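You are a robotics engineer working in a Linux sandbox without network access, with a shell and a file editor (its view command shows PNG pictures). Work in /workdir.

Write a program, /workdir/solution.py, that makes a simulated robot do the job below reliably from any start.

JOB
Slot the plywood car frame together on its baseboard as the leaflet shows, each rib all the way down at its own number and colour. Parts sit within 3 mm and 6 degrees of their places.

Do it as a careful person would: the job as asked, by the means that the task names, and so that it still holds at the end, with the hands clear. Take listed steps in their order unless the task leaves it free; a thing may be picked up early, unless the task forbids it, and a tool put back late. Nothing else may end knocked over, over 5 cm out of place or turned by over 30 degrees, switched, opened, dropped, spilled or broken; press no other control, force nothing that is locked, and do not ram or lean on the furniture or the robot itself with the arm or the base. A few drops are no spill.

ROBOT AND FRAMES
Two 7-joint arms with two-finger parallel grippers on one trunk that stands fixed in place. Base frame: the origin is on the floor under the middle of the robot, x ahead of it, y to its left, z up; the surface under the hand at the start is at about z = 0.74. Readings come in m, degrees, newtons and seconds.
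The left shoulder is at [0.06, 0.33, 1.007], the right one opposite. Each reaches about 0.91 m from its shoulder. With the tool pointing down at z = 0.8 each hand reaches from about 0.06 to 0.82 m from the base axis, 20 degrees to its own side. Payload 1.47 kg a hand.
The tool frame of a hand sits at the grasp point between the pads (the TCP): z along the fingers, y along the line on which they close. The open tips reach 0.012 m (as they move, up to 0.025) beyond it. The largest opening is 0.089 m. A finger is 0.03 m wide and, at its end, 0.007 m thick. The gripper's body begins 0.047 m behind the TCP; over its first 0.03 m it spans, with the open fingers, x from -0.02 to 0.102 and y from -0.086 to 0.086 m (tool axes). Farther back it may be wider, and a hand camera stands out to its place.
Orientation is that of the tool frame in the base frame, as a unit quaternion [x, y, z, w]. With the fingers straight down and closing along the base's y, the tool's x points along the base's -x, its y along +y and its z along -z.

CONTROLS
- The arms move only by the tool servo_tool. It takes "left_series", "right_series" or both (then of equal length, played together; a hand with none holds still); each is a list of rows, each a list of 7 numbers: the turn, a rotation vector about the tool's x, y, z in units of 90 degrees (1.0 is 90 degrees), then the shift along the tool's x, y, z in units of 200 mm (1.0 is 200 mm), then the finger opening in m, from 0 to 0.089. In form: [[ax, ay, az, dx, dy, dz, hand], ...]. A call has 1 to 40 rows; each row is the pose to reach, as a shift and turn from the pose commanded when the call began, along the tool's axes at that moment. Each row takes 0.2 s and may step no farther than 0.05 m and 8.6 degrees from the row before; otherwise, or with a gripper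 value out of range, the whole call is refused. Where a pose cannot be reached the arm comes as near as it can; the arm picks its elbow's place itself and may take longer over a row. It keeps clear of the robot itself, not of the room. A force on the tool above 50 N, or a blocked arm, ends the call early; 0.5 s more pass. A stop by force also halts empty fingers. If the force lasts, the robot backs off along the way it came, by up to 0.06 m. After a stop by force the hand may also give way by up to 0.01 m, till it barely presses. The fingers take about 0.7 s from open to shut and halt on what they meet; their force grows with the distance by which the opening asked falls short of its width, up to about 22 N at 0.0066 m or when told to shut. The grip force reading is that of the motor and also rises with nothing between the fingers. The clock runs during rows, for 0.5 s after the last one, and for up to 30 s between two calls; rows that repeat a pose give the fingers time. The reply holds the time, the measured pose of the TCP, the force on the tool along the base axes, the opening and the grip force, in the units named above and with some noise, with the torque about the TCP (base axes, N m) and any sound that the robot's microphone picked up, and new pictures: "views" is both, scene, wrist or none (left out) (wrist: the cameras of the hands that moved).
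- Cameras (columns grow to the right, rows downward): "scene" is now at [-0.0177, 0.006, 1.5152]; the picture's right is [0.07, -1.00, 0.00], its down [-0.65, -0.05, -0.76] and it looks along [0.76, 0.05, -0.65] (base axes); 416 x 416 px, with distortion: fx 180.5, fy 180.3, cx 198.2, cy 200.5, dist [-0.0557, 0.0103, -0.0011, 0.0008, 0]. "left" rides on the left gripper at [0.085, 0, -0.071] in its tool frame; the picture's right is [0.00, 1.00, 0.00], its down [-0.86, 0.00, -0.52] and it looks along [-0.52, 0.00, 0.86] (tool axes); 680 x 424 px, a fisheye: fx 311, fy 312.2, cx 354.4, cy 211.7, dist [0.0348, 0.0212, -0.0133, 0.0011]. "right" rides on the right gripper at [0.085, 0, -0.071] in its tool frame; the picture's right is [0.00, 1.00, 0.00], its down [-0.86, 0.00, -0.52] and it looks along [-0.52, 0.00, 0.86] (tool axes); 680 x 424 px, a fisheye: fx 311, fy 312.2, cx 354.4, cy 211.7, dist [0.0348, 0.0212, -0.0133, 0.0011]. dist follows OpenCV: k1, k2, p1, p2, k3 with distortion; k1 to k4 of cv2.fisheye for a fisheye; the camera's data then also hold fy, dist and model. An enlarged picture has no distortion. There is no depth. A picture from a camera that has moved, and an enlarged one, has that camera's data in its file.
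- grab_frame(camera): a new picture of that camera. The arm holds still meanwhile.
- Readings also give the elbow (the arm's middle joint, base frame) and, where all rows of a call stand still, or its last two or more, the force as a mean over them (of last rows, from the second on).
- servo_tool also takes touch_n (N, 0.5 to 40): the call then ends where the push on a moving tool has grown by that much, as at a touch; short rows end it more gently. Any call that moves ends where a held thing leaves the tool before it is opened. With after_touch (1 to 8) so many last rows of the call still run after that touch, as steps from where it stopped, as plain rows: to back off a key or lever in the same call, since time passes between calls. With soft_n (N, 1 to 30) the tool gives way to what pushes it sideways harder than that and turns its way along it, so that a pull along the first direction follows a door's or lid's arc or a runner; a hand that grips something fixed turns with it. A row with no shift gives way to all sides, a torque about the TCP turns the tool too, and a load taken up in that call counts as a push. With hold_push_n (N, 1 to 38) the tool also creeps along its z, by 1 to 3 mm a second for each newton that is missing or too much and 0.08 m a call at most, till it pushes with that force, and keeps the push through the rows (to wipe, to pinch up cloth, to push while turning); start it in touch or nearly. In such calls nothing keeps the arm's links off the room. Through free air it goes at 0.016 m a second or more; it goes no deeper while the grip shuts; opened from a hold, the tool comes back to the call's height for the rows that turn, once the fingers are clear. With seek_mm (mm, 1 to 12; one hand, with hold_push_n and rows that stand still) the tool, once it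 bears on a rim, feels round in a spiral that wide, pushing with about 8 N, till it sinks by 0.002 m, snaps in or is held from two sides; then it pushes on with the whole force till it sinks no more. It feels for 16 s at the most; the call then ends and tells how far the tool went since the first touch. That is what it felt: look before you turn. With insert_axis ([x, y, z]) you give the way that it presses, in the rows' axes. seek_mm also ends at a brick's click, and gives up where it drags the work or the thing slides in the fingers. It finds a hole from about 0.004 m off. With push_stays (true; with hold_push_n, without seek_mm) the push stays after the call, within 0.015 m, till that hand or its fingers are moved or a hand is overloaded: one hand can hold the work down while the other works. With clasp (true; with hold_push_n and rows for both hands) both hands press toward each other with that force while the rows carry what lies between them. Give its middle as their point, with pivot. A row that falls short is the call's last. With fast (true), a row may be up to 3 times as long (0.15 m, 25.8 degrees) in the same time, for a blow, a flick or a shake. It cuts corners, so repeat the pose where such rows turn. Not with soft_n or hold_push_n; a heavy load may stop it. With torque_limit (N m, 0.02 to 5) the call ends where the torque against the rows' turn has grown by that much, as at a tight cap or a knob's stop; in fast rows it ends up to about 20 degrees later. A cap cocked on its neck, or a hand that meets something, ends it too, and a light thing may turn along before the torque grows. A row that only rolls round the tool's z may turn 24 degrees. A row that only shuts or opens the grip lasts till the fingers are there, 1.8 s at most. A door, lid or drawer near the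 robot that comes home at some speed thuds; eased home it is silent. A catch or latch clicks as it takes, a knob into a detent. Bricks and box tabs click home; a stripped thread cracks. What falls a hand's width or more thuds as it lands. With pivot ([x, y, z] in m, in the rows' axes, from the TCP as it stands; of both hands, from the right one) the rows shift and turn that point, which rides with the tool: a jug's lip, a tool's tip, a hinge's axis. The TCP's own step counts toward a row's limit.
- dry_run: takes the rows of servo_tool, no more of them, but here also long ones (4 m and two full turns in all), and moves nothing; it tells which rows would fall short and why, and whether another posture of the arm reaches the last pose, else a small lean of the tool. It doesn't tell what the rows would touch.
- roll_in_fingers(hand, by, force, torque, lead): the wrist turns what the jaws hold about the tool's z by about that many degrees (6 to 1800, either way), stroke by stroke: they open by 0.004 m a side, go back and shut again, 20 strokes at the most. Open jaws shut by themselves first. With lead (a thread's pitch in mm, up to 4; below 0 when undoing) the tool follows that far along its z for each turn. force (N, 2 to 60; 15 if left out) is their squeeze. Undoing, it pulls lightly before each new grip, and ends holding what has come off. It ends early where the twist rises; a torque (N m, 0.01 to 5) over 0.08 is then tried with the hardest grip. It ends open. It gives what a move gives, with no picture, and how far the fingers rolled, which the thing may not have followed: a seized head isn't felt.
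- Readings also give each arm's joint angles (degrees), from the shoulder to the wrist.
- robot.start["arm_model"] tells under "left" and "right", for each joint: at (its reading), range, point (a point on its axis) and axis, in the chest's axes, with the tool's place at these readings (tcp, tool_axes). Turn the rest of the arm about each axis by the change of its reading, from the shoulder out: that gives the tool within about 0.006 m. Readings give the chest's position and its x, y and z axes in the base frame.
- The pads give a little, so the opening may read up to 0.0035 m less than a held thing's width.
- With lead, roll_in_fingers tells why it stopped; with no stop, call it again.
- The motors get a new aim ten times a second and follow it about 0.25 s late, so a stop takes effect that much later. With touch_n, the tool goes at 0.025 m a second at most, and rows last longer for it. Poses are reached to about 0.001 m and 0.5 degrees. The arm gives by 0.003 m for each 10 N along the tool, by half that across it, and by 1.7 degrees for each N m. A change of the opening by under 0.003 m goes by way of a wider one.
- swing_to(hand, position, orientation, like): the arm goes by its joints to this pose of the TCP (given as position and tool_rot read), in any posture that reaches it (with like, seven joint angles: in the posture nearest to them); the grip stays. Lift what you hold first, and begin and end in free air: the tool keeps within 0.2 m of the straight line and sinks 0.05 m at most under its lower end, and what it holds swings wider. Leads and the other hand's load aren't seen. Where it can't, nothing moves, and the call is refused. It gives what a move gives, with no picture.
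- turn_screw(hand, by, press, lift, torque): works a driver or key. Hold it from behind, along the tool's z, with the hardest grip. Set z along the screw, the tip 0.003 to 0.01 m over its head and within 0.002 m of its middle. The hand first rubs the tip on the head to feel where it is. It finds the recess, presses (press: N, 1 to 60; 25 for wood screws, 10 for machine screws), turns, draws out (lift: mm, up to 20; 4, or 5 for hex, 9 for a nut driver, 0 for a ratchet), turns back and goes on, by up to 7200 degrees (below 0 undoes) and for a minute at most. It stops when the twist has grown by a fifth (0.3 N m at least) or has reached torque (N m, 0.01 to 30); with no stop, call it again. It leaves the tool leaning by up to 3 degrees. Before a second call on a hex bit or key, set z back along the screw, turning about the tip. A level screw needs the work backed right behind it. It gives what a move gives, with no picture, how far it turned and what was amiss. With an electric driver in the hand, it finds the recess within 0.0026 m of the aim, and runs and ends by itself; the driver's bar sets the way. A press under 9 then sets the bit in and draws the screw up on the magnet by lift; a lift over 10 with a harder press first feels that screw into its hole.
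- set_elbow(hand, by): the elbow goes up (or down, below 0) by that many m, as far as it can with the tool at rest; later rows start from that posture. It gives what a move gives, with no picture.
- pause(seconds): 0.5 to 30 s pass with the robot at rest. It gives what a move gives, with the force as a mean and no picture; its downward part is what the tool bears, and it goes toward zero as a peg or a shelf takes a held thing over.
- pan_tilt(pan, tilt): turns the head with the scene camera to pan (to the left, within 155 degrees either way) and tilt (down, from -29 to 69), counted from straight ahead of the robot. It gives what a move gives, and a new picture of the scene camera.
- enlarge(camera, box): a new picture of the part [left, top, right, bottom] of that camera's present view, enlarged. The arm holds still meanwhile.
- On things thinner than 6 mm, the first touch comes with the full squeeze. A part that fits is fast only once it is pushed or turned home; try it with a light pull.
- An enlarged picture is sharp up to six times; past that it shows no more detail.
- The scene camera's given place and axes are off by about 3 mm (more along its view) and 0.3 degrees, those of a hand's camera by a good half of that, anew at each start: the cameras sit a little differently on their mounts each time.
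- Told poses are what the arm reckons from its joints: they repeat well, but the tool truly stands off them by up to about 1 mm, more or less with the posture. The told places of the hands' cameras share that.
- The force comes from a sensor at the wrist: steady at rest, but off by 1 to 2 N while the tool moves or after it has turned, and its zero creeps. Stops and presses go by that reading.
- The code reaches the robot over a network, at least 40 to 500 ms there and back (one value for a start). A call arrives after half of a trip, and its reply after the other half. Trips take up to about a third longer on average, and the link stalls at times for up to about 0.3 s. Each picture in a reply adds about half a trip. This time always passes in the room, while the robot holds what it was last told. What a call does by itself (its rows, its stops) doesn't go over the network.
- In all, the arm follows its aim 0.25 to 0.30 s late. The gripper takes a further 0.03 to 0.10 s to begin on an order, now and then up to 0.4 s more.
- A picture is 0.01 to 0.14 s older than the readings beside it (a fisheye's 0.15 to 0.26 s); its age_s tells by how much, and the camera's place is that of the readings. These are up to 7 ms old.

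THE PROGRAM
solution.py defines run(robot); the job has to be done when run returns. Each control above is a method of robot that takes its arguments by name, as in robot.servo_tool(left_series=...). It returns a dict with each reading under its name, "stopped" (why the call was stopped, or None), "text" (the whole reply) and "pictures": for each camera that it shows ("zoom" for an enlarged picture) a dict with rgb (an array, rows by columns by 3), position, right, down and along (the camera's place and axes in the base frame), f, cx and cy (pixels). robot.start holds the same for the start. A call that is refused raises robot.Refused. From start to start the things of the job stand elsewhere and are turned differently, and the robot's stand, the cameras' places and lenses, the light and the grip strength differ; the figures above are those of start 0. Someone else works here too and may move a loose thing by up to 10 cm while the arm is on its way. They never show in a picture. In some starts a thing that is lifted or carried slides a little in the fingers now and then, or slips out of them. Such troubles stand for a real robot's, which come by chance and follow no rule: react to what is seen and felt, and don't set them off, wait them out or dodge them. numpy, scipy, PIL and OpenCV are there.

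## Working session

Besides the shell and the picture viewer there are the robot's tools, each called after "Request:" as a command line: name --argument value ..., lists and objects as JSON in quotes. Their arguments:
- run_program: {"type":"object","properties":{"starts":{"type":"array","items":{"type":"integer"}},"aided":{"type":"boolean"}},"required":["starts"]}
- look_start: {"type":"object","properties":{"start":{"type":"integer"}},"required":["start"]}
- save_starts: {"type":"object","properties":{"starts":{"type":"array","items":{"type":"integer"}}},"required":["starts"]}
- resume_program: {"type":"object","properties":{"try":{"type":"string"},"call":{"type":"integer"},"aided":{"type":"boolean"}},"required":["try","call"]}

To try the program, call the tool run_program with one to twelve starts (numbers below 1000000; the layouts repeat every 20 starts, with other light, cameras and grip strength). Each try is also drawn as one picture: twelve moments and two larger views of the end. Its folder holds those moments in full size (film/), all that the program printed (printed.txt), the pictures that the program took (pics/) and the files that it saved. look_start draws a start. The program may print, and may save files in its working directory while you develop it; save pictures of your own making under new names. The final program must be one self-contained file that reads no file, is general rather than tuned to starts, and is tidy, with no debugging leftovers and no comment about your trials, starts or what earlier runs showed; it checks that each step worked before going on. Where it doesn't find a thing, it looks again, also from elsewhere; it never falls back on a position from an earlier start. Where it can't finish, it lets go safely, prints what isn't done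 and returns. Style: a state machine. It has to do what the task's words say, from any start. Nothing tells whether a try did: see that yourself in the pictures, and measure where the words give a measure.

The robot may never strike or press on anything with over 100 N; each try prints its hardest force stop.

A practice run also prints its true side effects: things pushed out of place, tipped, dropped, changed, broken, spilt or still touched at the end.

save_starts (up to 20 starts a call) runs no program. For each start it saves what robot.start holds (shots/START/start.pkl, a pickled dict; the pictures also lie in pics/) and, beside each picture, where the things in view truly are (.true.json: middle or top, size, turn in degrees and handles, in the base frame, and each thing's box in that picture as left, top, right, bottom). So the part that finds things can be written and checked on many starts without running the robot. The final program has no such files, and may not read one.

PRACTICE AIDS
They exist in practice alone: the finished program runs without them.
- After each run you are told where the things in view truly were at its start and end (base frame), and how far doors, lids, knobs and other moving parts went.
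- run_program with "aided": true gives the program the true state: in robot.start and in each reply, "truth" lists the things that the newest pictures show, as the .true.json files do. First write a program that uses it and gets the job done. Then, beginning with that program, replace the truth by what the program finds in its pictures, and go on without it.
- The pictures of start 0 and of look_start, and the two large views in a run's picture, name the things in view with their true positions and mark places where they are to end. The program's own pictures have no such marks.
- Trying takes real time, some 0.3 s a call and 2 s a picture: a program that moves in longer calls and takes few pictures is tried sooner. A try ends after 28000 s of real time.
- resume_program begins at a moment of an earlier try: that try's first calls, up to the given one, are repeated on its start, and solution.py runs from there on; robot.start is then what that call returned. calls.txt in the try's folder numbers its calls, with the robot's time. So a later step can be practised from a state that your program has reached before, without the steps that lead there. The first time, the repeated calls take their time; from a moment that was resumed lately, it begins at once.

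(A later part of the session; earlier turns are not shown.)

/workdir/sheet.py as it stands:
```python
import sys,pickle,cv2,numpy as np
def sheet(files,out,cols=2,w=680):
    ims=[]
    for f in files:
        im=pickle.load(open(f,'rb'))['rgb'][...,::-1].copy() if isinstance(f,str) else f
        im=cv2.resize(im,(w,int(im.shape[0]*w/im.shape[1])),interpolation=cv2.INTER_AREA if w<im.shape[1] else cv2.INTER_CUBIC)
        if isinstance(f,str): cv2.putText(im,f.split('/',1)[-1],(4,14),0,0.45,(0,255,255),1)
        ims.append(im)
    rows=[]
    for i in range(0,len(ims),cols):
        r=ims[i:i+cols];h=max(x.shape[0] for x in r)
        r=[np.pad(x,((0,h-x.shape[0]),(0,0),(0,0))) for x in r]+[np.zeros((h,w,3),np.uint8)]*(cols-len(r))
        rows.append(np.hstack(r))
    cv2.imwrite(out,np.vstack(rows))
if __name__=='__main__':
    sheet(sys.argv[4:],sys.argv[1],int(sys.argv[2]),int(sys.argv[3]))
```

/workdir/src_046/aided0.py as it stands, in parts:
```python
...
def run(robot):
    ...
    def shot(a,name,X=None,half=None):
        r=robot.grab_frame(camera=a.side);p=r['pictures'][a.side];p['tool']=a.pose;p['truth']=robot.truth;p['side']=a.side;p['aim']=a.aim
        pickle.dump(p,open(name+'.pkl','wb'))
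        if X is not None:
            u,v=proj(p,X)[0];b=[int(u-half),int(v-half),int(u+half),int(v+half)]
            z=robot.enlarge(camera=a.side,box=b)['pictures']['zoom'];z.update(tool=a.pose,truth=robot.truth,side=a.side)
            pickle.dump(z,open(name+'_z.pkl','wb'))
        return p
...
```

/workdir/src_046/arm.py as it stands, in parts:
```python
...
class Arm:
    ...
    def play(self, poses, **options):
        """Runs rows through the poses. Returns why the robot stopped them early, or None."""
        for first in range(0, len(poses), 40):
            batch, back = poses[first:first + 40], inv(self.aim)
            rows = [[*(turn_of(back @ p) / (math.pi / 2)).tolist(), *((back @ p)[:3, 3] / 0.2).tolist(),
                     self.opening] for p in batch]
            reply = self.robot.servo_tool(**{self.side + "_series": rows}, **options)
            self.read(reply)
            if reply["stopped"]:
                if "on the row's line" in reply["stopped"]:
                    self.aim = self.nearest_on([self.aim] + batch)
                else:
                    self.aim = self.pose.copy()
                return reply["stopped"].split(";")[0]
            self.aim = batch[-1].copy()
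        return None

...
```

Request:
run_program --starts '[200,201,202,203,204,205,206,207,208,209,210,211]'

```text
start 200: the program ran to its end; ended at 494 s after 303 calls; force stops 0; side effects: none; picture: runs/046_start200/film.png
truly, at the start (base frame, m): side profile middle [0.753, 0.295, 0.803], turned -90.0 degrees; side profile middle [0.753, -0.085, 0.803], turned -90.0 degrees; red taped rib middle [0.635, 0.395, 0.775], turned 0.0 degrees; orange taped rib middle [0.635, -0.23, 0.78], turned 0.0 degrees; yellow taped rib middle [0.635, -0.14, 0.784], turned 0.0 degrees; green taped rib middle [0.635, 0.485, 0.796], turned 0.0 degrees; teal taped rib middle [0.635, -0.185, 0.8], turned 0.0 degrees; blue taped rib middle [0.635, 0.35, 0.797], turned 0.0 degrees; purple taped rib middle [0.635, -0.275, 0.789], turned 0.0 degrees; black taped rib middle [0.635, 0.44, 0.784], turned 0.0 degrees; grooved baseboard middle [0.6, 0.105, 0.762], turned -90.0 degrees; frame board middle [0.635, 0.105, 0.752], turned -90.0 degrees
truly, at the end (base frame, m): side profile middle [0.566, 0.106, 0.815], turned -90.0 degrees; side profile middle [0.634, 0.106, 0.815], turned -90.0 degrees; red taped rib middle [0.6, -0.034, 0.795], turned 0.0 degrees; orange taped rib middle [0.6, 0.006, 0.8], turned 0.0 degrees; yellow taped rib middle [0.6, 0.045, 0.804], turned 0.0 degrees; green taped rib middle [0.6, 0.086, 0.816], turned 0.0 degrees; teal taped rib middle [0.6, 0.126, 0.82], turned 0.0 degrees; blue taped rib middle [0.6, 0.166, 0.817], turned 0.0 degrees; purple taped rib middle [0.6, 0.206, 0.809], turned 0.0 degrees; black taped rib middle [0.6, 0.246, 0.804], turned 0.0 degrees; grooved baseboard middle [0.6, 0.105, 0.762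], turned -90.0 degrees; frame board middle [0.635, 0.105, 0.752], turned -90.0 degrees
The first side profile is in its place.
The second side profile is in its place.
The red rib is in its place.
The orange rib is in its place.
The yellow rib is in its place.
The green rib is in its place.
The teal rib is in its place.
The blue rib is in its place.
The purple rib is in its place.
The black rib is in its place.
The frame is complete.

start 201: the program ran to its end; ended at 452 s after 305 calls; force stops 0; side effects: none; picture: runs/046_start201/film.png
truly, at the start (base frame, m): side profile middle [0.603, 0.345, 0.803], turned -90.0 degrees; side profile middle [0.603, -0.035, 0.803], turned -90.0 degrees; red taped rib middle [0.485, 0.445, 0.775], turned 0.0 degrees; orange taped rib middle [0.485, -0.18, 0.78], turned 0.0 degrees; yellow taped rib middle [0.485, -0.09, 0.784], turned 0.0 degrees; green taped rib middle [0.485, 0.535, 0.796], turned 0.0 degrees; teal taped rib middle [0.485, -0.135, 0.8], turned 0.0 degrees; blue taped rib middle [0.485, 0.4, 0.797], turned 0.0 degrees; purple taped rib middle [0.485, -0.225, 0.789], turned 0.0 degrees; black taped rib middle [0.485, 0.49, 0.784], turned 0.0 degrees; grooved baseboard middle [0.45, 0.155, 0.762], turned -90.0 degrees; frame board middle [0.485, 0.155, 0.752], turned -90.0 degrees; frame leaflet middle [0.774, 0.248, 0.873], turned -91.0 degrees
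truly, at the end (base frame, m): side profile middle [0.416, 0.154, 0.815], turned -90.0 degrees; side profile middle [0.484, 0.154, 0.815], turned -90.0 degrees; red taped rib middle [0.449, 0.014, 0.795], turned 0.0 degrees; orange taped rib middle [0.45, 0.055, 0.8], turned 0.0 degrees; yellow taped rib middle [0.45, 0.095, 0.804], turned 0.0 degrees; green taped rib middle [0.45, 0.134, 0.816], turned 0.0 degrees; teal taped rib middle [0.45, 0.174, 0.82], turned 0.0 degrees; blue taped rib middle [0.45, 0.214, 0.817], turned 0.0 degrees; purple taped rib middle [0.45, 0.254, 0.809], turned 0.0 degrees; black taped rib middle [0.45, 0.295, 0.804], turned 0.0 degrees; frame leaflet middle [0.774, 0.248, 0.873], turned -91.0 degrees; grooved baseboard middle [0.45, 0.155, 0.762], turned -90.0 degrees; frame board middle [0.485, 0.155, 0.752], turned -90.0 degrees
The first side profile is in its place.
The second side profile is in its place.
The red rib is in its place.
The orange rib is in its place.
The yellow rib is in its place.
The green rib is in its place.
The teal rib is in its place.
The blue rib is in its place.
The purple rib is in its place.
The black rib is in its place.
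The frame is complete.

start 202: the program ran to its end; ended at 576 s after 355 calls; force stops 0; side effects: none; picture: runs/046_start202/film.png
truly, at the start (base frame, m): side profile middle [0.703, 0.345, 0.803], turned -90.0 degrees; side profile middle [0.703, -0.035, 0.803], turned -90.0 degrees; red taped rib middle [0.585, 0.445, 0.775], turned 0.0 degrees; orange taped rib middle [0.585, -0.18, 0.78], turned 0.0 degrees; yellow taped rib middle [0.585, -0.09, 0.784], turned 0.0 degrees; green taped rib middle [0.585, 0.535, 0.796], turned 0.0 degrees; teal taped rib middle [0.585, -0.135, 0.8], turned 0.0 degrees; blue taped rib middle [0.585, 0.4, 0.797], turned 0.0 degrees; purple taped rib middle [0.585, -0.225, 0.789], turned 0.0 degrees; black taped rib middle [0.585, 0.49, 0.784], turned 0.0 degrees; grooved baseboard middle [0.55, 0.155, 0.762], turned -90.0 degrees; frame board middle [0.585, 0.155, 0.752], turned -90.0 degrees
truly, at the end (base frame, m): side profile middle [0.516, 0.155, 0.815], turned -90.0 degrees; side profile middle [0.584, 0.155, 0.815], turned -90.0 degrees; red taped rib middle [0.55, 0.015, 0.795], turned 0.0 degrees; orange taped rib middle [0.55, 0.056, 0.8], turned 0.0 degrees; yellow taped rib middle [0.55, 0.096, 0.804], turned 0.0 degrees; green taped rib middle [0.55, 0.136, 0.816], turned 0.0 degrees; teal taped rib middle [0.55, 0.176, 0.82], turned 0.0 degrees; blue taped rib middle [0.55, 0.216, 0.817], turned 0.0 degrees; purple taped rib middle [0.549, 0.255, 0.809], turned 0.0 degrees; black taped rib middle [0.549, 0.295, 0.804], turned 0.0 degrees; grooved baseboard middle [0.55, 0.155, 0.762], turned -90.0 degrees; frame board middle [0.585, 0.155, 0.752], turned -90.0 degrees
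The first side profile is in its place.
The second side profile is in its place.
The red rib is in its place.
The orange rib is in its place.
The yellow rib is in its place.
The green rib is in its place.
Trouble: the teal rib did not go into its slots.
The teal rib is in its place.
The blue rib is in its place.
The purple rib is in its place.
The black rib is in its place.
The frame is complete.

start 203: the program ran to its end; ended at 445 s after 304 calls; force stops 0; side effects: none; picture: runs/046_start203/film.png
truly, at the start (base frame, m): side profile middle [0.703, 0.195, 0.803], turned -90.0 degrees; side profile middle [0.703, -0.185, 0.803], turned -90.0 degrees; red taped rib middle [0.585, 0.295, 0.775], turned 0.0 degrees; orange taped rib middle [0.585, -0.33, 0.78], turned 0.0 degrees; yellow taped rib middle [0.585, -0.24, 0.784], turned 0.0 degrees; green taped rib middle [0.585, 0.385, 0.796], turned 0.0 degrees; teal taped rib middle [0.585, -0.285, 0.8], turned 0.0 degrees; blue taped rib middle [0.585, 0.25, 0.797], turned 0.0 degrees; purple taped rib middle [0.585, -0.375, 0.789], turned 0.0 degrees; black taped rib middle [0.585, 0.34, 0.784], turned 0.0 degrees; grooved baseboard middle [0.55, 0.005, 0.762], turned -90.0 degrees; frame board middle [0.585, 0.005, 0.752], turned -90.0 degrees
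truly, at the end (base frame, m): side profile middle [0.515, 0.006, 0.815], turned -90.0 degrees; side profile middle [0.583, 0.006, 0.815], turned -90.0 degrees; red taped rib middle [0.549, -0.135, 0.795], turned 0.0 degrees; orange taped rib middle [0.549, -0.094, 0.8], turned 0.0 degrees; yellow taped rib middle [0.549, -0.054, 0.804], turned 0.0 degrees; green taped rib middle [0.549, -0.014, 0.816], turned 0.0 degrees; teal taped rib middle [0.549, 0.026, 0.82], turned 0.0 degrees; blue taped rib middle [0.549, 0.066, 0.817], turned 0.0 degrees; purple taped rib middle [0.549, 0.106, 0.809], turned 0.0 degrees; black taped rib middle [0.549, 0.146, 0.804], turned 0.0 degrees; grooved baseboard middle [0.55, 0.005, 0.762], turned -90.0 degrees; frame board middle [0.585, 0.005, 0.752], turned -90.0 degrees
The first side profile is in its place.
The second side profile is in its place.
The red rib is in its place.
The orange rib is in its place.
The yellow rib is in its place.
The green rib is in its place.
The teal rib is in its place.
The blue rib is in its place.
The purple rib is in its place.
The black rib is in its place.
The frame is complete.

start 204: the program ran to its end; ended at 598 s after 385 calls; force stops 0; side effects: none; picture: runs/046_start204/film.png
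truly, at the start (base frame, m): side profile middle [0.753, 0.345, 0.803], turned -90.0 degrees; side profile middle [0.753, -0.035, 0.803], turned -90.0 degrees; red taped rib middle [0.635, 0.445, 0.775], turned 0.0 degrees; orange taped rib middle [0.635, -0.18, 0.78], turned 0.0 degrees; yellow taped rib middle [0.635, -0.09, 0.784], turned 0.0 degrees; green taped rib middle [0.635, 0.535, 0.796], turned 0.0 degrees; teal taped rib middle [0.635, -0.135, 0.8], turned 0.0 degrees; blue taped rib middle [0.635, 0.4, 0.797], turned 0.0 degrees; purple taped rib middle [0.635, -0.225, 0.789], turned 0.0 degrees; black taped rib middle [0.635, 0.49, 0.784], turned 0.0 degrees; grooved baseboard middle [0.6, 0.155, 0.762], turned -90.0 degrees
truly, at the end (base frame, m): side profile middle [0.566, 0.156, 0.815], turned -90.0 degrees; side profile middle [0.634, 0.156, 0.815], turned -90.0 degrees; red taped rib middle [0.599, 0.016, 0.795], turned 0.0 degrees; orange taped rib middle [0.599, 0.055, 0.8], turned 0.0 degrees; yellow taped rib middle [0.599, 0.096, 0.804], turned 0.0 degrees; green taped rib middle [0.599, 0.136, 0.816], turned 0.0 degrees; teal taped rib middle [0.599, 0.176, 0.82], turned 0.0 degrees; blue taped rib middle [0.599, 0.216, 0.817], turned 0.0 degrees; purple taped rib middle [0.6, 0.256, 0.809], turned 0.0 degrees; black taped rib middle [0.6, 0.296, 0.804], turned 0.0 degrees; grooved baseboard middle [0.6, 0.155, 0.762], turned -90.0 degrees; frame board middle [0.635, 0.155, 0.752], turned -90.0 degrees
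The first side profile is in its place.
The second side profile is in its place.
Trouble: a move was stopped in row 9 (left hand): the held thing left the tool.
The red rib is in its place.
The orange rib is in its place.
Trouble: the yellow rib did not go into its slots.
The yellow rib is in its place.
The green rib is in its place.
The teal rib is in its place.
The blue rib is in its place.
The purple rib is in its place.
The black rib is in its place.
The frame is complete.

start 205: the program ran to its end; ended at 1092 s after 490 calls; force stops 0; side effects: none; picture: runs/046_start205/film.png
truly, at the start (base frame, m): side profile middle [0.753, 0.245, 0.803], turned -90.0 degrees; side profile middle [0.753, -0.135, 0.803], turned -90.0 degrees; red taped rib middle [0.635, 0.345, 0.775], turned 0.0 degrees; orange taped rib middle [0.635, -0.28, 0.78], turned 0.0 degrees; yellow taped rib middle [0.635, -0.19, 0.784], turned 0.0 degrees; green taped rib middle [0.635, 0.435, 0.796], turned 0.0 degrees; teal taped rib middle [0.635, -0.235, 0.8], turned 0.0 degrees; blue taped rib middle [0.635, 0.3, 0.797], turned 0.0 degrees; purple taped rib middle [0.635, -0.325, 0.789], turned 0.0 degrees; black taped rib middle [0.635, 0.39, 0.784], turned 0.0 degrees; grooved baseboard middle [0.6, 0.055, 0.762], turned -90.0 degrees; frame board middle [0.635, 0.055, 0.752], turned -90.0 degrees
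truly, at the end (base frame, m): side profile middle [0.567, 0.055, 0.815], turned -90.0 degrees; side profile middle [0.635, 0.055, 0.815], turned -90.0 degrees; red taped rib middle [0.601, -0.085, 0.795], turned 0.0 degrees; orange taped rib middle [0.601, -0.045, 0.8], turned 0.0 degrees; yellow taped rib middle [0.601, -0.005, 0.804], turned 0.0 degrees; green taped rib middle [0.601, 0.034, 0.816], turned 0.0 degrees; teal taped rib middle [0.601, 0.074, 0.82], turned 0.0 degrees; blue taped rib middle [0.601, 0.114, 0.817], turned 0.0 degrees; purple taped rib middle [0.601, 0.154, 0.809], turned 0.0 degrees; black taped rib middle [0.601, 0.194, 0.804], turned 0.0 degrees; grooved baseboard middle [0.6, 0.055, 0.762], turned -90.0 degrees; frame board middle [0.635, 0.055, 0.752], turned -90.0 degrees
Trouble: a move was stopped in row 13 (left hand): the held thing left the tool.
The first side profile is in its place.
The second side profile is in its place.
The red rib is in its place.
Trouble: a move was stopped in row 9 (right hand): the held thing left the tool.
Trouble: a move was stopped in row 13 (right hand): the held thing left the tool.
The orange rib is in its place.
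The yellow rib is in its place.
The green rib is in its place.
The teal rib is in its place.
The blue rib is in its place.
Trouble: the purple rib did not go into its slots.
The purple rib is in its place.
The black rib is in its place.
The frame is complete.

start 206: the program ran to its end; ended at 599 s after 329 calls; force stops 0; side effects: none; picture: runs/046_start206/film.png
truly, at the start (base frame, m): side profile middle [0.703, 0.195, 0.803], turned -90.0 degrees; side profile middle [0.703, -0.185, 0.803], turned -90.0 degrees; red taped rib middle [0.585, 0.295, 0.775], turned 0.0 degrees; orange taped rib middle [0.585, -0.33, 0.78], turned 0.0 degrees; yellow taped rib middle [0.585, -0.24, 0.784], turned 0.0 degrees; green taped rib middle [0.585, 0.385, 0.796], turned 0.0 degrees; teal taped rib middle [0.585, -0.285, 0.8], turned 0.0 degrees; blue taped rib middle [0.585, 0.25, 0.797], turned 0.0 degrees; purple taped rib middle [0.585, -0.375, 0.789], turned 0.0 degrees; black taped rib middle [0.585, 0.34, 0.784], turned 0.0 degrees; grooved baseboard middle [0.55, 0.005, 0.762], turned -90.0 degrees; frame board middle [0.585, 0.005, 0.752], turned -90.0 degrees
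truly, at the end (base frame, m): side profile middle [0.516, 0.005, 0.815], turned -90.0 degrees; side profile middle [0.584, 0.005, 0.815], turned -90.0 degrees; red taped rib middle [0.55, -0.135, 0.795], turned 0.0 degrees; orange taped rib middle [0.55, -0.095, 0.8], turned 0.0 degrees; yellow taped rib middle [0.55, -0.055, 0.804], turned 0.0 degrees; green taped rib middle [0.55, -0.015, 0.816], turned 0.0 degrees; teal taped rib middle [0.55, 0.025, 0.82], turned 0.0 degrees; blue taped rib middle [0.55, 0.065, 0.817], turned 0.0 degrees; purple taped rib middle [0.55, 0.105, 0.809], turned 0.0 degrees; black taped rib middle [0.551, 0.145, 0.804], turned 0.0 degrees; grooved baseboard middle [0.55, 0.005, 0.762], turned -90.0 degrees; frame board middle [0.585, 0.005, 0.752], turned -90.0 degrees
The first side profile is in its place.
The second side profile is in its place.
The red rib is in its place.
The orange rib is in its place.
The yellow rib is in its place.
The green rib is in its place.
The teal rib is in its place.
Trouble: a move was stopped in row 11 (left hand): the held thing left the tool.
The blue rib is in its place.
The purple rib is in its place.
The black rib is in its place.
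The frame is complete.

start 207: the program ran to its end; ended at 866 s after 448 calls; force stops 0; side effects: none; picture: runs/046_start207/film.png
truly, at the start (base frame, m): side profile middle [0.753, 0.295, 0.803], turned -90.0 degrees; side profile middle [0.753, -0.085, 0.803], turned -90.0 degrees; red taped rib middle [0.635, 0.395, 0.775], turned 0.0 degrees; orange taped rib middle [0.635, -0.23, 0.78], turned 0.0 degrees; yellow taped rib middle [0.635, -0.14, 0.784], turned 0.0 degrees; green taped rib middle [0.635, 0.485, 0.796], turned 0.0 degrees; teal taped rib middle [0.635, -0.185, 0.8], turned 0.0 degrees; blue taped rib middle [0.635, 0.35, 0.797], turned 0.0 degrees; purple taped rib middle [0.635, -0.275, 0.789], turned 0.0 degrees; black taped rib middle [0.635, 0.44, 0.784], turned 0.0 degrees; grooved baseboard middle [0.6, 0.105, 0.762], turned -90.0 degrees; frame board middle [0.635, 0.105, 0.752], turned -90.0 degrees
truly, at the end (base frame, m): side profile middle [0.566, 0.105, 0.815], turned -90.0 degrees; side profile middle [0.634, 0.105, 0.815], turned -90.0 degrees; red taped rib middle [0.601, -0.035, 0.795], turned 0.0 degrees; orange taped rib middle [0.601, 0.005, 0.8], turned 0.0 degrees; yellow taped rib middle [0.6, 0.045, 0.804], turned 0.0 degrees; green taped rib middle [0.6, 0.085, 0.816], turned 0.0 degrees; teal taped rib middle [0.6, 0.125, 0.82], turned 0.0 degrees; blue taped rib middle [0.601, 0.165, 0.817], turned 0.0 degrees; purple taped rib middle [0.6, 0.205, 0.809], turned 0.0 degrees; black taped rib middle [0.6, 0.245, 0.804], turned 0.0 degrees; grooved baseboard middle [0.6, 0.105, 0.762], turned -90.0 degrees; frame board middle [0.635, 0.105, 0.752], turned -90.0 degrees
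The first side profile is in its place.
Trouble: a move was stopped in row 10 (right hand): the held thing left the tool.
Trouble: a move was stopped in row 9 (right hand): the held thing left the tool.
The second side profile is in its place.
The red rib is in its place.
The orange rib is in its place.
The yellow rib is in its place.
Trouble: a move was stopped in row 12 (left hand): the held thing left the tool.
The green rib is in its place.
The teal rib is in its place.
The blue rib is in its place.
The purple rib is in its place.
Trouble: a move was stopped in row 9 (left hand): the held thing left the tool.
The black rib is in its place.
The frame is complete.

start 208: the program ran to its end; ended at 618 s after 336 calls; force stops 0; side effects: none; picture: runs/046_start208/film.png
truly, at the start (base frame, m): side profile middle [0.603, 0.245, 0.803], turned -90.0 degrees; side profile middle [0.603, -0.135, 0.803], turned -90.0 degrees; red taped rib middle [0.485, 0.345, 0.775], turned 0.0 degrees; orange taped rib middle [0.485, -0.28, 0.78], turned 0.0 degrees; yellow taped rib middle [0.485, -0.19, 0.784], turned 0.0 degrees; green taped rib middle [0.485, 0.435, 0.796], turned 0.0 degrees; teal taped rib middle [0.485, -0.235, 0.8], turned 0.0 degrees; blue taped rib middle [0.485, 0.3, 0.797], turned 0.0 degrees; purple taped rib middle [0.485, -0.325, 0.789], turned 0.0 degrees; black taped rib middle [0.485, 0.39, 0.784], turned 0.0 degrees; grooved baseboard middle [0.45, 0.055, 0.762], turned -90.0 degrees; frame board middle [0.485, 0.055, 0.752], turned -90.0 degrees
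truly, at the end (base frame, m): side profile middle [0.416, 0.055, 0.815], turned -90.0 degrees; side profile middle [0.484, 0.055, 0.815], turned -90.0 degrees; red taped rib middle [0.45, -0.085, 0.795], turned 0.0 degrees; orange taped rib middle [0.45, -0.045, 0.8], turned 0.0 degrees; yellow taped rib middle [0.45, -0.005, 0.804], turned 0.0 degrees; green taped rib middle [0.45, 0.035, 0.816], turned 0.0 degrees; teal taped rib middle [0.45, 0.075, 0.82], turned 0.0 degrees; blue taped rib middle [0.45, 0.115, 0.817], turned 0.0 degrees; purple taped rib middle [0.449, 0.155, 0.809], turned 0.0 degrees; black taped rib middle [0.449, 0.195, 0.804], turned 0.0 degrees; grooved baseboard middle [0.45, 0.055, 0.762], turned -90.0 degrees; frame board middle [0.485, 0.055, 0.752], turned -90.0 degrees
The first side profile is in its place.
The second side profile is in its place.
The red rib is in its place.
The orange rib is in its place.
Trouble: a move was stopped in row 10 (right hand): the held thing left the tool.
The yellow rib is in its place.
The green rib is in its place.
The teal rib is in its place.
The blue rib is in its place.
The purple rib is in its place.
The black rib is in its place.
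The frame is complete.

start 209: the program ran to its end; ended at 1093 s after 482 calls; force stops 0; side effects: none; picture: runs/046_start209/film.png
truly, at the start (base frame, m): side profile middle [0.653, 0.245, 0.803], turned -90.0 degrees; side profile middle [0.653, -0.135, 0.803], turned -90.0 degrees; red taped rib middle [0.535, 0.345, 0.775], turned 0.0 degrees; orange taped rib middle [0.535, -0.28, 0.78], turned 0.0 degrees; yellow taped rib middle [0.535, -0.19, 0.784], turned 0.0 degrees; green taped rib middle [0.535, 0.435, 0.796], turned 0.0 degrees; teal taped rib middle [0.535, -0.235, 0.8], turned 0.0 degrees; blue taped rib middle [0.535, 0.3, 0.797], turned 0.0 degrees; purple taped rib middle [0.535, -0.325, 0.789], turned 0.0 degrees; black taped rib middle [0.535, 0.39, 0.784], turned 0.0 degrees; grooved baseboard middle [0.5, 0.055, 0.762], turned -90.0 degrees; frame board middle [0.535, 0.055, 0.752], turned -90.0 degrees; frame leaflet middle [0.814, 0.118, 0.873], turned -93.0 degrees
truly, at the end (base frame, m): side profile middle [0.466, 0.055, 0.815], turned -90.0 degrees; side profile middle [0.534, 0.055, 0.815], turned -90.0 degrees; red taped rib middle [0.5, -0.085, 0.795], turned 0.0 degrees; orange taped rib middle [0.5, -0.045, 0.8], turned 0.0 degrees; yellow taped rib middle [0.5, -0.005, 0.804], turned 0.0 degrees; green taped rib middle [0.5, 0.035, 0.816], turned 0.0 degrees; teal taped rib middle [0.5, 0.075, 0.82], turned 1.0 degrees; blue taped rib middle [0.5, 0.115, 0.817], turned 1.0 degrees; purple taped rib middle [0.5, 0.155, 0.809], turned 0.0 degrees; black taped rib middle [0.499, 0.195, 0.804], turned 0.0 degrees; grooved baseboard middle [0.5, 0.055, 0.762], turned -90.0 degrees;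 frame board middle [0.535, 0.055, 0.752], turned -90.0 degrees; frame leaflet middle [0.814, 0.118, 0.873], turned -93.0 degrees
The first side profile is in its place.
The second side profile is in its place.
Trouble: a move was stopped in row 13 (left hand): the held thing left the tool.
The red rib is in its place.
The orange rib is in its place.
Trouble: a move was stopped in row 11 (right hand): the held thing left the tool.
The yellow rib is in its place.
The green rib is in its place.
The teal rib is in its place.
The blue rib is in its place.
Trouble: the purple rib did not go into its slots.
The purple rib is in its place.
Trouble: the black rib has slipped out of the fingers.
The black rib is in its place.
The frame is complete.

start 210: the program ran to its end; ended at 821 s after 461 calls; force stops 0; side effects: none; picture: runs/046_start210/film.png
truly, at the start (base frame, m): side profile middle [0.703, 0.145, 0.803], turned -90.0 degrees; side profile middle [0.703, -0.235, 0.803], turned -90.0 degrees; red taped rib middle [0.585, 0.245, 0.775], turned 0.0 degrees; orange taped rib middle [0.585, -0.38, 0.78], turned 0.0 degrees; yellow taped rib middle [0.585, -0.29, 0.784], turned 0.0 degrees; green taped rib middle [0.585, 0.335, 0.796], turned 0.0 degrees; teal taped rib middle [0.585, -0.335, 0.8], turned 0.0 degrees; blue taped rib middle [0.585, 0.2, 0.797], turned 0.0 degrees; purple taped rib middle [0.585, -0.425, 0.789], turned 0.0 degrees; black taped rib middle [0.585, 0.29, 0.784], turned 0.0 degrees; grooved baseboard middle [0.55, -0.045, 0.762], turned -90.0 degrees; frame board middle [0.585, -0.045, 0.752], turned -90.0 degrees
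truly, at the end (base frame, m): side profile middle [0.516, -0.045, 0.815], turned -90.0 degrees; side profile middle [0.584, -0.045, 0.815], turned -90.0 degrees; red taped rib middle [0.55, -0.185, 0.795], turned 0.0 degrees; orange taped rib middle [0.55, -0.146, 0.8], turned 0.0 degrees; yellow taped rib middle [0.55, -0.106, 0.804], turned 0.0 degrees; green taped rib middle [0.55, -0.065, 0.816], turned 0.0 degrees; teal taped rib middle [0.55, -0.025, 0.82], turned 0.0 degrees; blue taped rib middle [0.55, 0.015, 0.817], turned 0.0 degrees; purple taped rib middle [0.55, 0.055, 0.809], turned 0.0 degrees; black taped rib middle [0.55, 0.094, 0.804], turned 0.0 degrees; grooved baseboard middle [0.55, -0.045, 0.762], turned -90.0 degrees; frame board middle [0.585, -0.045, 0.752], turned -90.0 degrees
The first side profile is in its place.
Trouble: the second side profile is not in the fingers as expected.
Trouble: the second side profile is not in the fingers as expected.
Trouble: the second side profile is not in the fingers as expected.
Trouble: the second side profile is not in the fingers as expected.
The second side profile is in its place.
Trouble: a move was stopped in row 9 (left hand): the held thing left the tool.
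The red rib is in its place.
The orange rib is in its place.
Trouble: a move was stopped in row 9 (right hand): the held thing left the tool.
The yellow rib is in its place.
The green rib is in its place.
Trouble: a move was stopped in row 13 (right hand): the held thing left the tool.
The teal rib is in its place.
The blue rib is in its place.
The purple rib is in its place.
Trouble: the black rib has slipped out of the fingers.
The black rib is in its place.
The frame is complete.

start 211: the program ran to its end; ended at 483 s after 303 calls; force stops 0; side effects: none; picture: runs/046_start211/film.png
truly, at the start (base frame, m): side profile middle [0.703, 0.195, 0.803], turned -90.0 degrees; side profile middle [0.703, -0.185, 0.803], turned -90.0 degrees; red taped rib middle [0.585, 0.295, 0.775], turned 0.0 degrees; orange taped rib middle [0.585, -0.33, 0.78], turned 0.0 degrees; yellow taped rib middle [0.585, -0.24, 0.784], turned 0.0 degrees; green taped rib middle [0.585, 0.385, 0.796], turned 0.0 degrees; teal taped rib middle [0.585, -0.285, 0.8], turned 0.0 degrees; blue taped rib middle [0.585, 0.25, 0.797], turned 0.0 degrees; purple taped rib middle [0.585, -0.375, 0.789], turned 0.0 degrees; black taped rib middle [0.585, 0.34, 0.784], turned 0.0 degrees; grooved baseboard middle [0.55, 0.005, 0.762], turned -90.0 degrees; frame board middle [0.585, 0.005, 0.752], turned -90.0 degrees
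truly, at the end (base frame, m): side profile middle [0.516, 0.005, 0.815], turned -90.0 degrees; side profile middle [0.584, 0.005, 0.815], turned -90.0 degrees; red taped rib middle [0.55, -0.135, 0.795], turned 0.0 degrees; orange taped rib middle [0.55, -0.095, 0.8], turned 0.0 degrees; yellow taped rib middle [0.55, -0.055, 0.804], turned 0.0 degrees; green taped rib middle [0.55, -0.015, 0.816], turned 0.0 degrees; teal taped rib middle [0.55, 0.025, 0.82], turned 0.0 degrees; blue taped rib middle [0.55, 0.065, 0.817], turned 0.0 degrees; purple taped rib middle [0.55, 0.105, 0.809], turned 0.0 degrees; black taped rib middle [0.55, 0.145, 0.804], turned 0.0 degrees; grooved baseboard middle [0.55, 0.005, 0.762], turned -90.0 degrees; frame board middle [0.585, 0.005, 0.752], turned -90.0 degrees
The first side profile is in its place.
The second side profile is in its place.
The red rib is in its place.
The orange rib is in its place.
The yellow rib is in its place.
The green rib is in its place.
The teal rib is in its place.
The blue rib is in its place.
The purple rib is in its place.
The black rib is in its place.
The frame is complete.
```

```bash
cd /workdir && sed -n 58,112p runs/046_start210/calls.txt | tr '\n' ';' | sed 's/servo_tool/S/g;s/grab_frame/G/g;s/ s / /g'; echo; ls runs/046_start210/pics | grep png | sed -n 10,50p | tr '\n' ' '
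```

```text
58 109.4 S;59 110.6 pause;60 110.7 G;61 110.9 enlarge;62 112.5 S;63 115.2 swing_to;64 116.9 S;65 119.2 swing_to;66 121.1 S;67 122.2 pause;68 122.3 G;69 123.7 S;70 124.8 pause;71 124.9 G;72 128.9 S;73 130.0 S;74 133.3 S;75 135.6 S;76 136.7 pause;77 136.8 G;78 137.0 enlarge;79 140.0 S;80 141.1 pause;81 141.2 G;82 141.4 enlarge;83 142.6 S;84 145.0 S;85 146.2 pause;86 146.3 G;87 146.5 enlarge;88 148.2 S;89 149.2 S;90 150.4 pause;91 150.5 G;92 150.7 enlarge;93 152.2 S;94 153.2 S;95 154.4 pause;96 154.5 G;97 154.7 enlarge;98 156.3 S;99 158.9 S;100 164.1 S;101 170.2 S;102 171.6 S;103 172.6 S;104 173.9 S;105 175.0 S;106 177.5 swing_to;107 178.4 S;108 179.5 pause;109 179.6 G;110 181.4 S;111 182.5 pause;112 182.6 G;
037_right.png 041_right.png 043_zoom.png 049_left.png 052_left.png 060_left.png 061_zoom.png 065_left.png 066_zoom.png 074_left.png 075_zoom.png 084_right.png 087_right.png 095_right.png 096_zoom.png 099_right.png 100_zoom.png 105_right.png 106_zoom.png 110_right.png 111_zoom.png 116_right.png 117_zoom.png 131_right.png 134_right.png 139_right.png 142_right.png 146_right.png 149_right.png 156_right.png 157_zoom.png 160_right.png 161_zoom.png 169_right.png 170_zoom.png 177_left.png 180_left.png 191_left.png 194_left.png 198_left.png 202_left.png 
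```

```bash
cd /workdir && python - <<'EOF'
import cv2
from sheet import sheet
ims=[]
for n in '087_right 095_right 096_zoom 099_right 100_zoom 106_zoom 111_zoom 117_zoom 131_right'.split():
    im=cv2.imread(f'runs/046_start210/pics/{n}.png');cv2.putText(im,n,(5,24),0,.8,(0,255,255),2);ims.append(im)
sheet(ims,'v/a.png',3,560)
EOF
```

```text
(no output)
```

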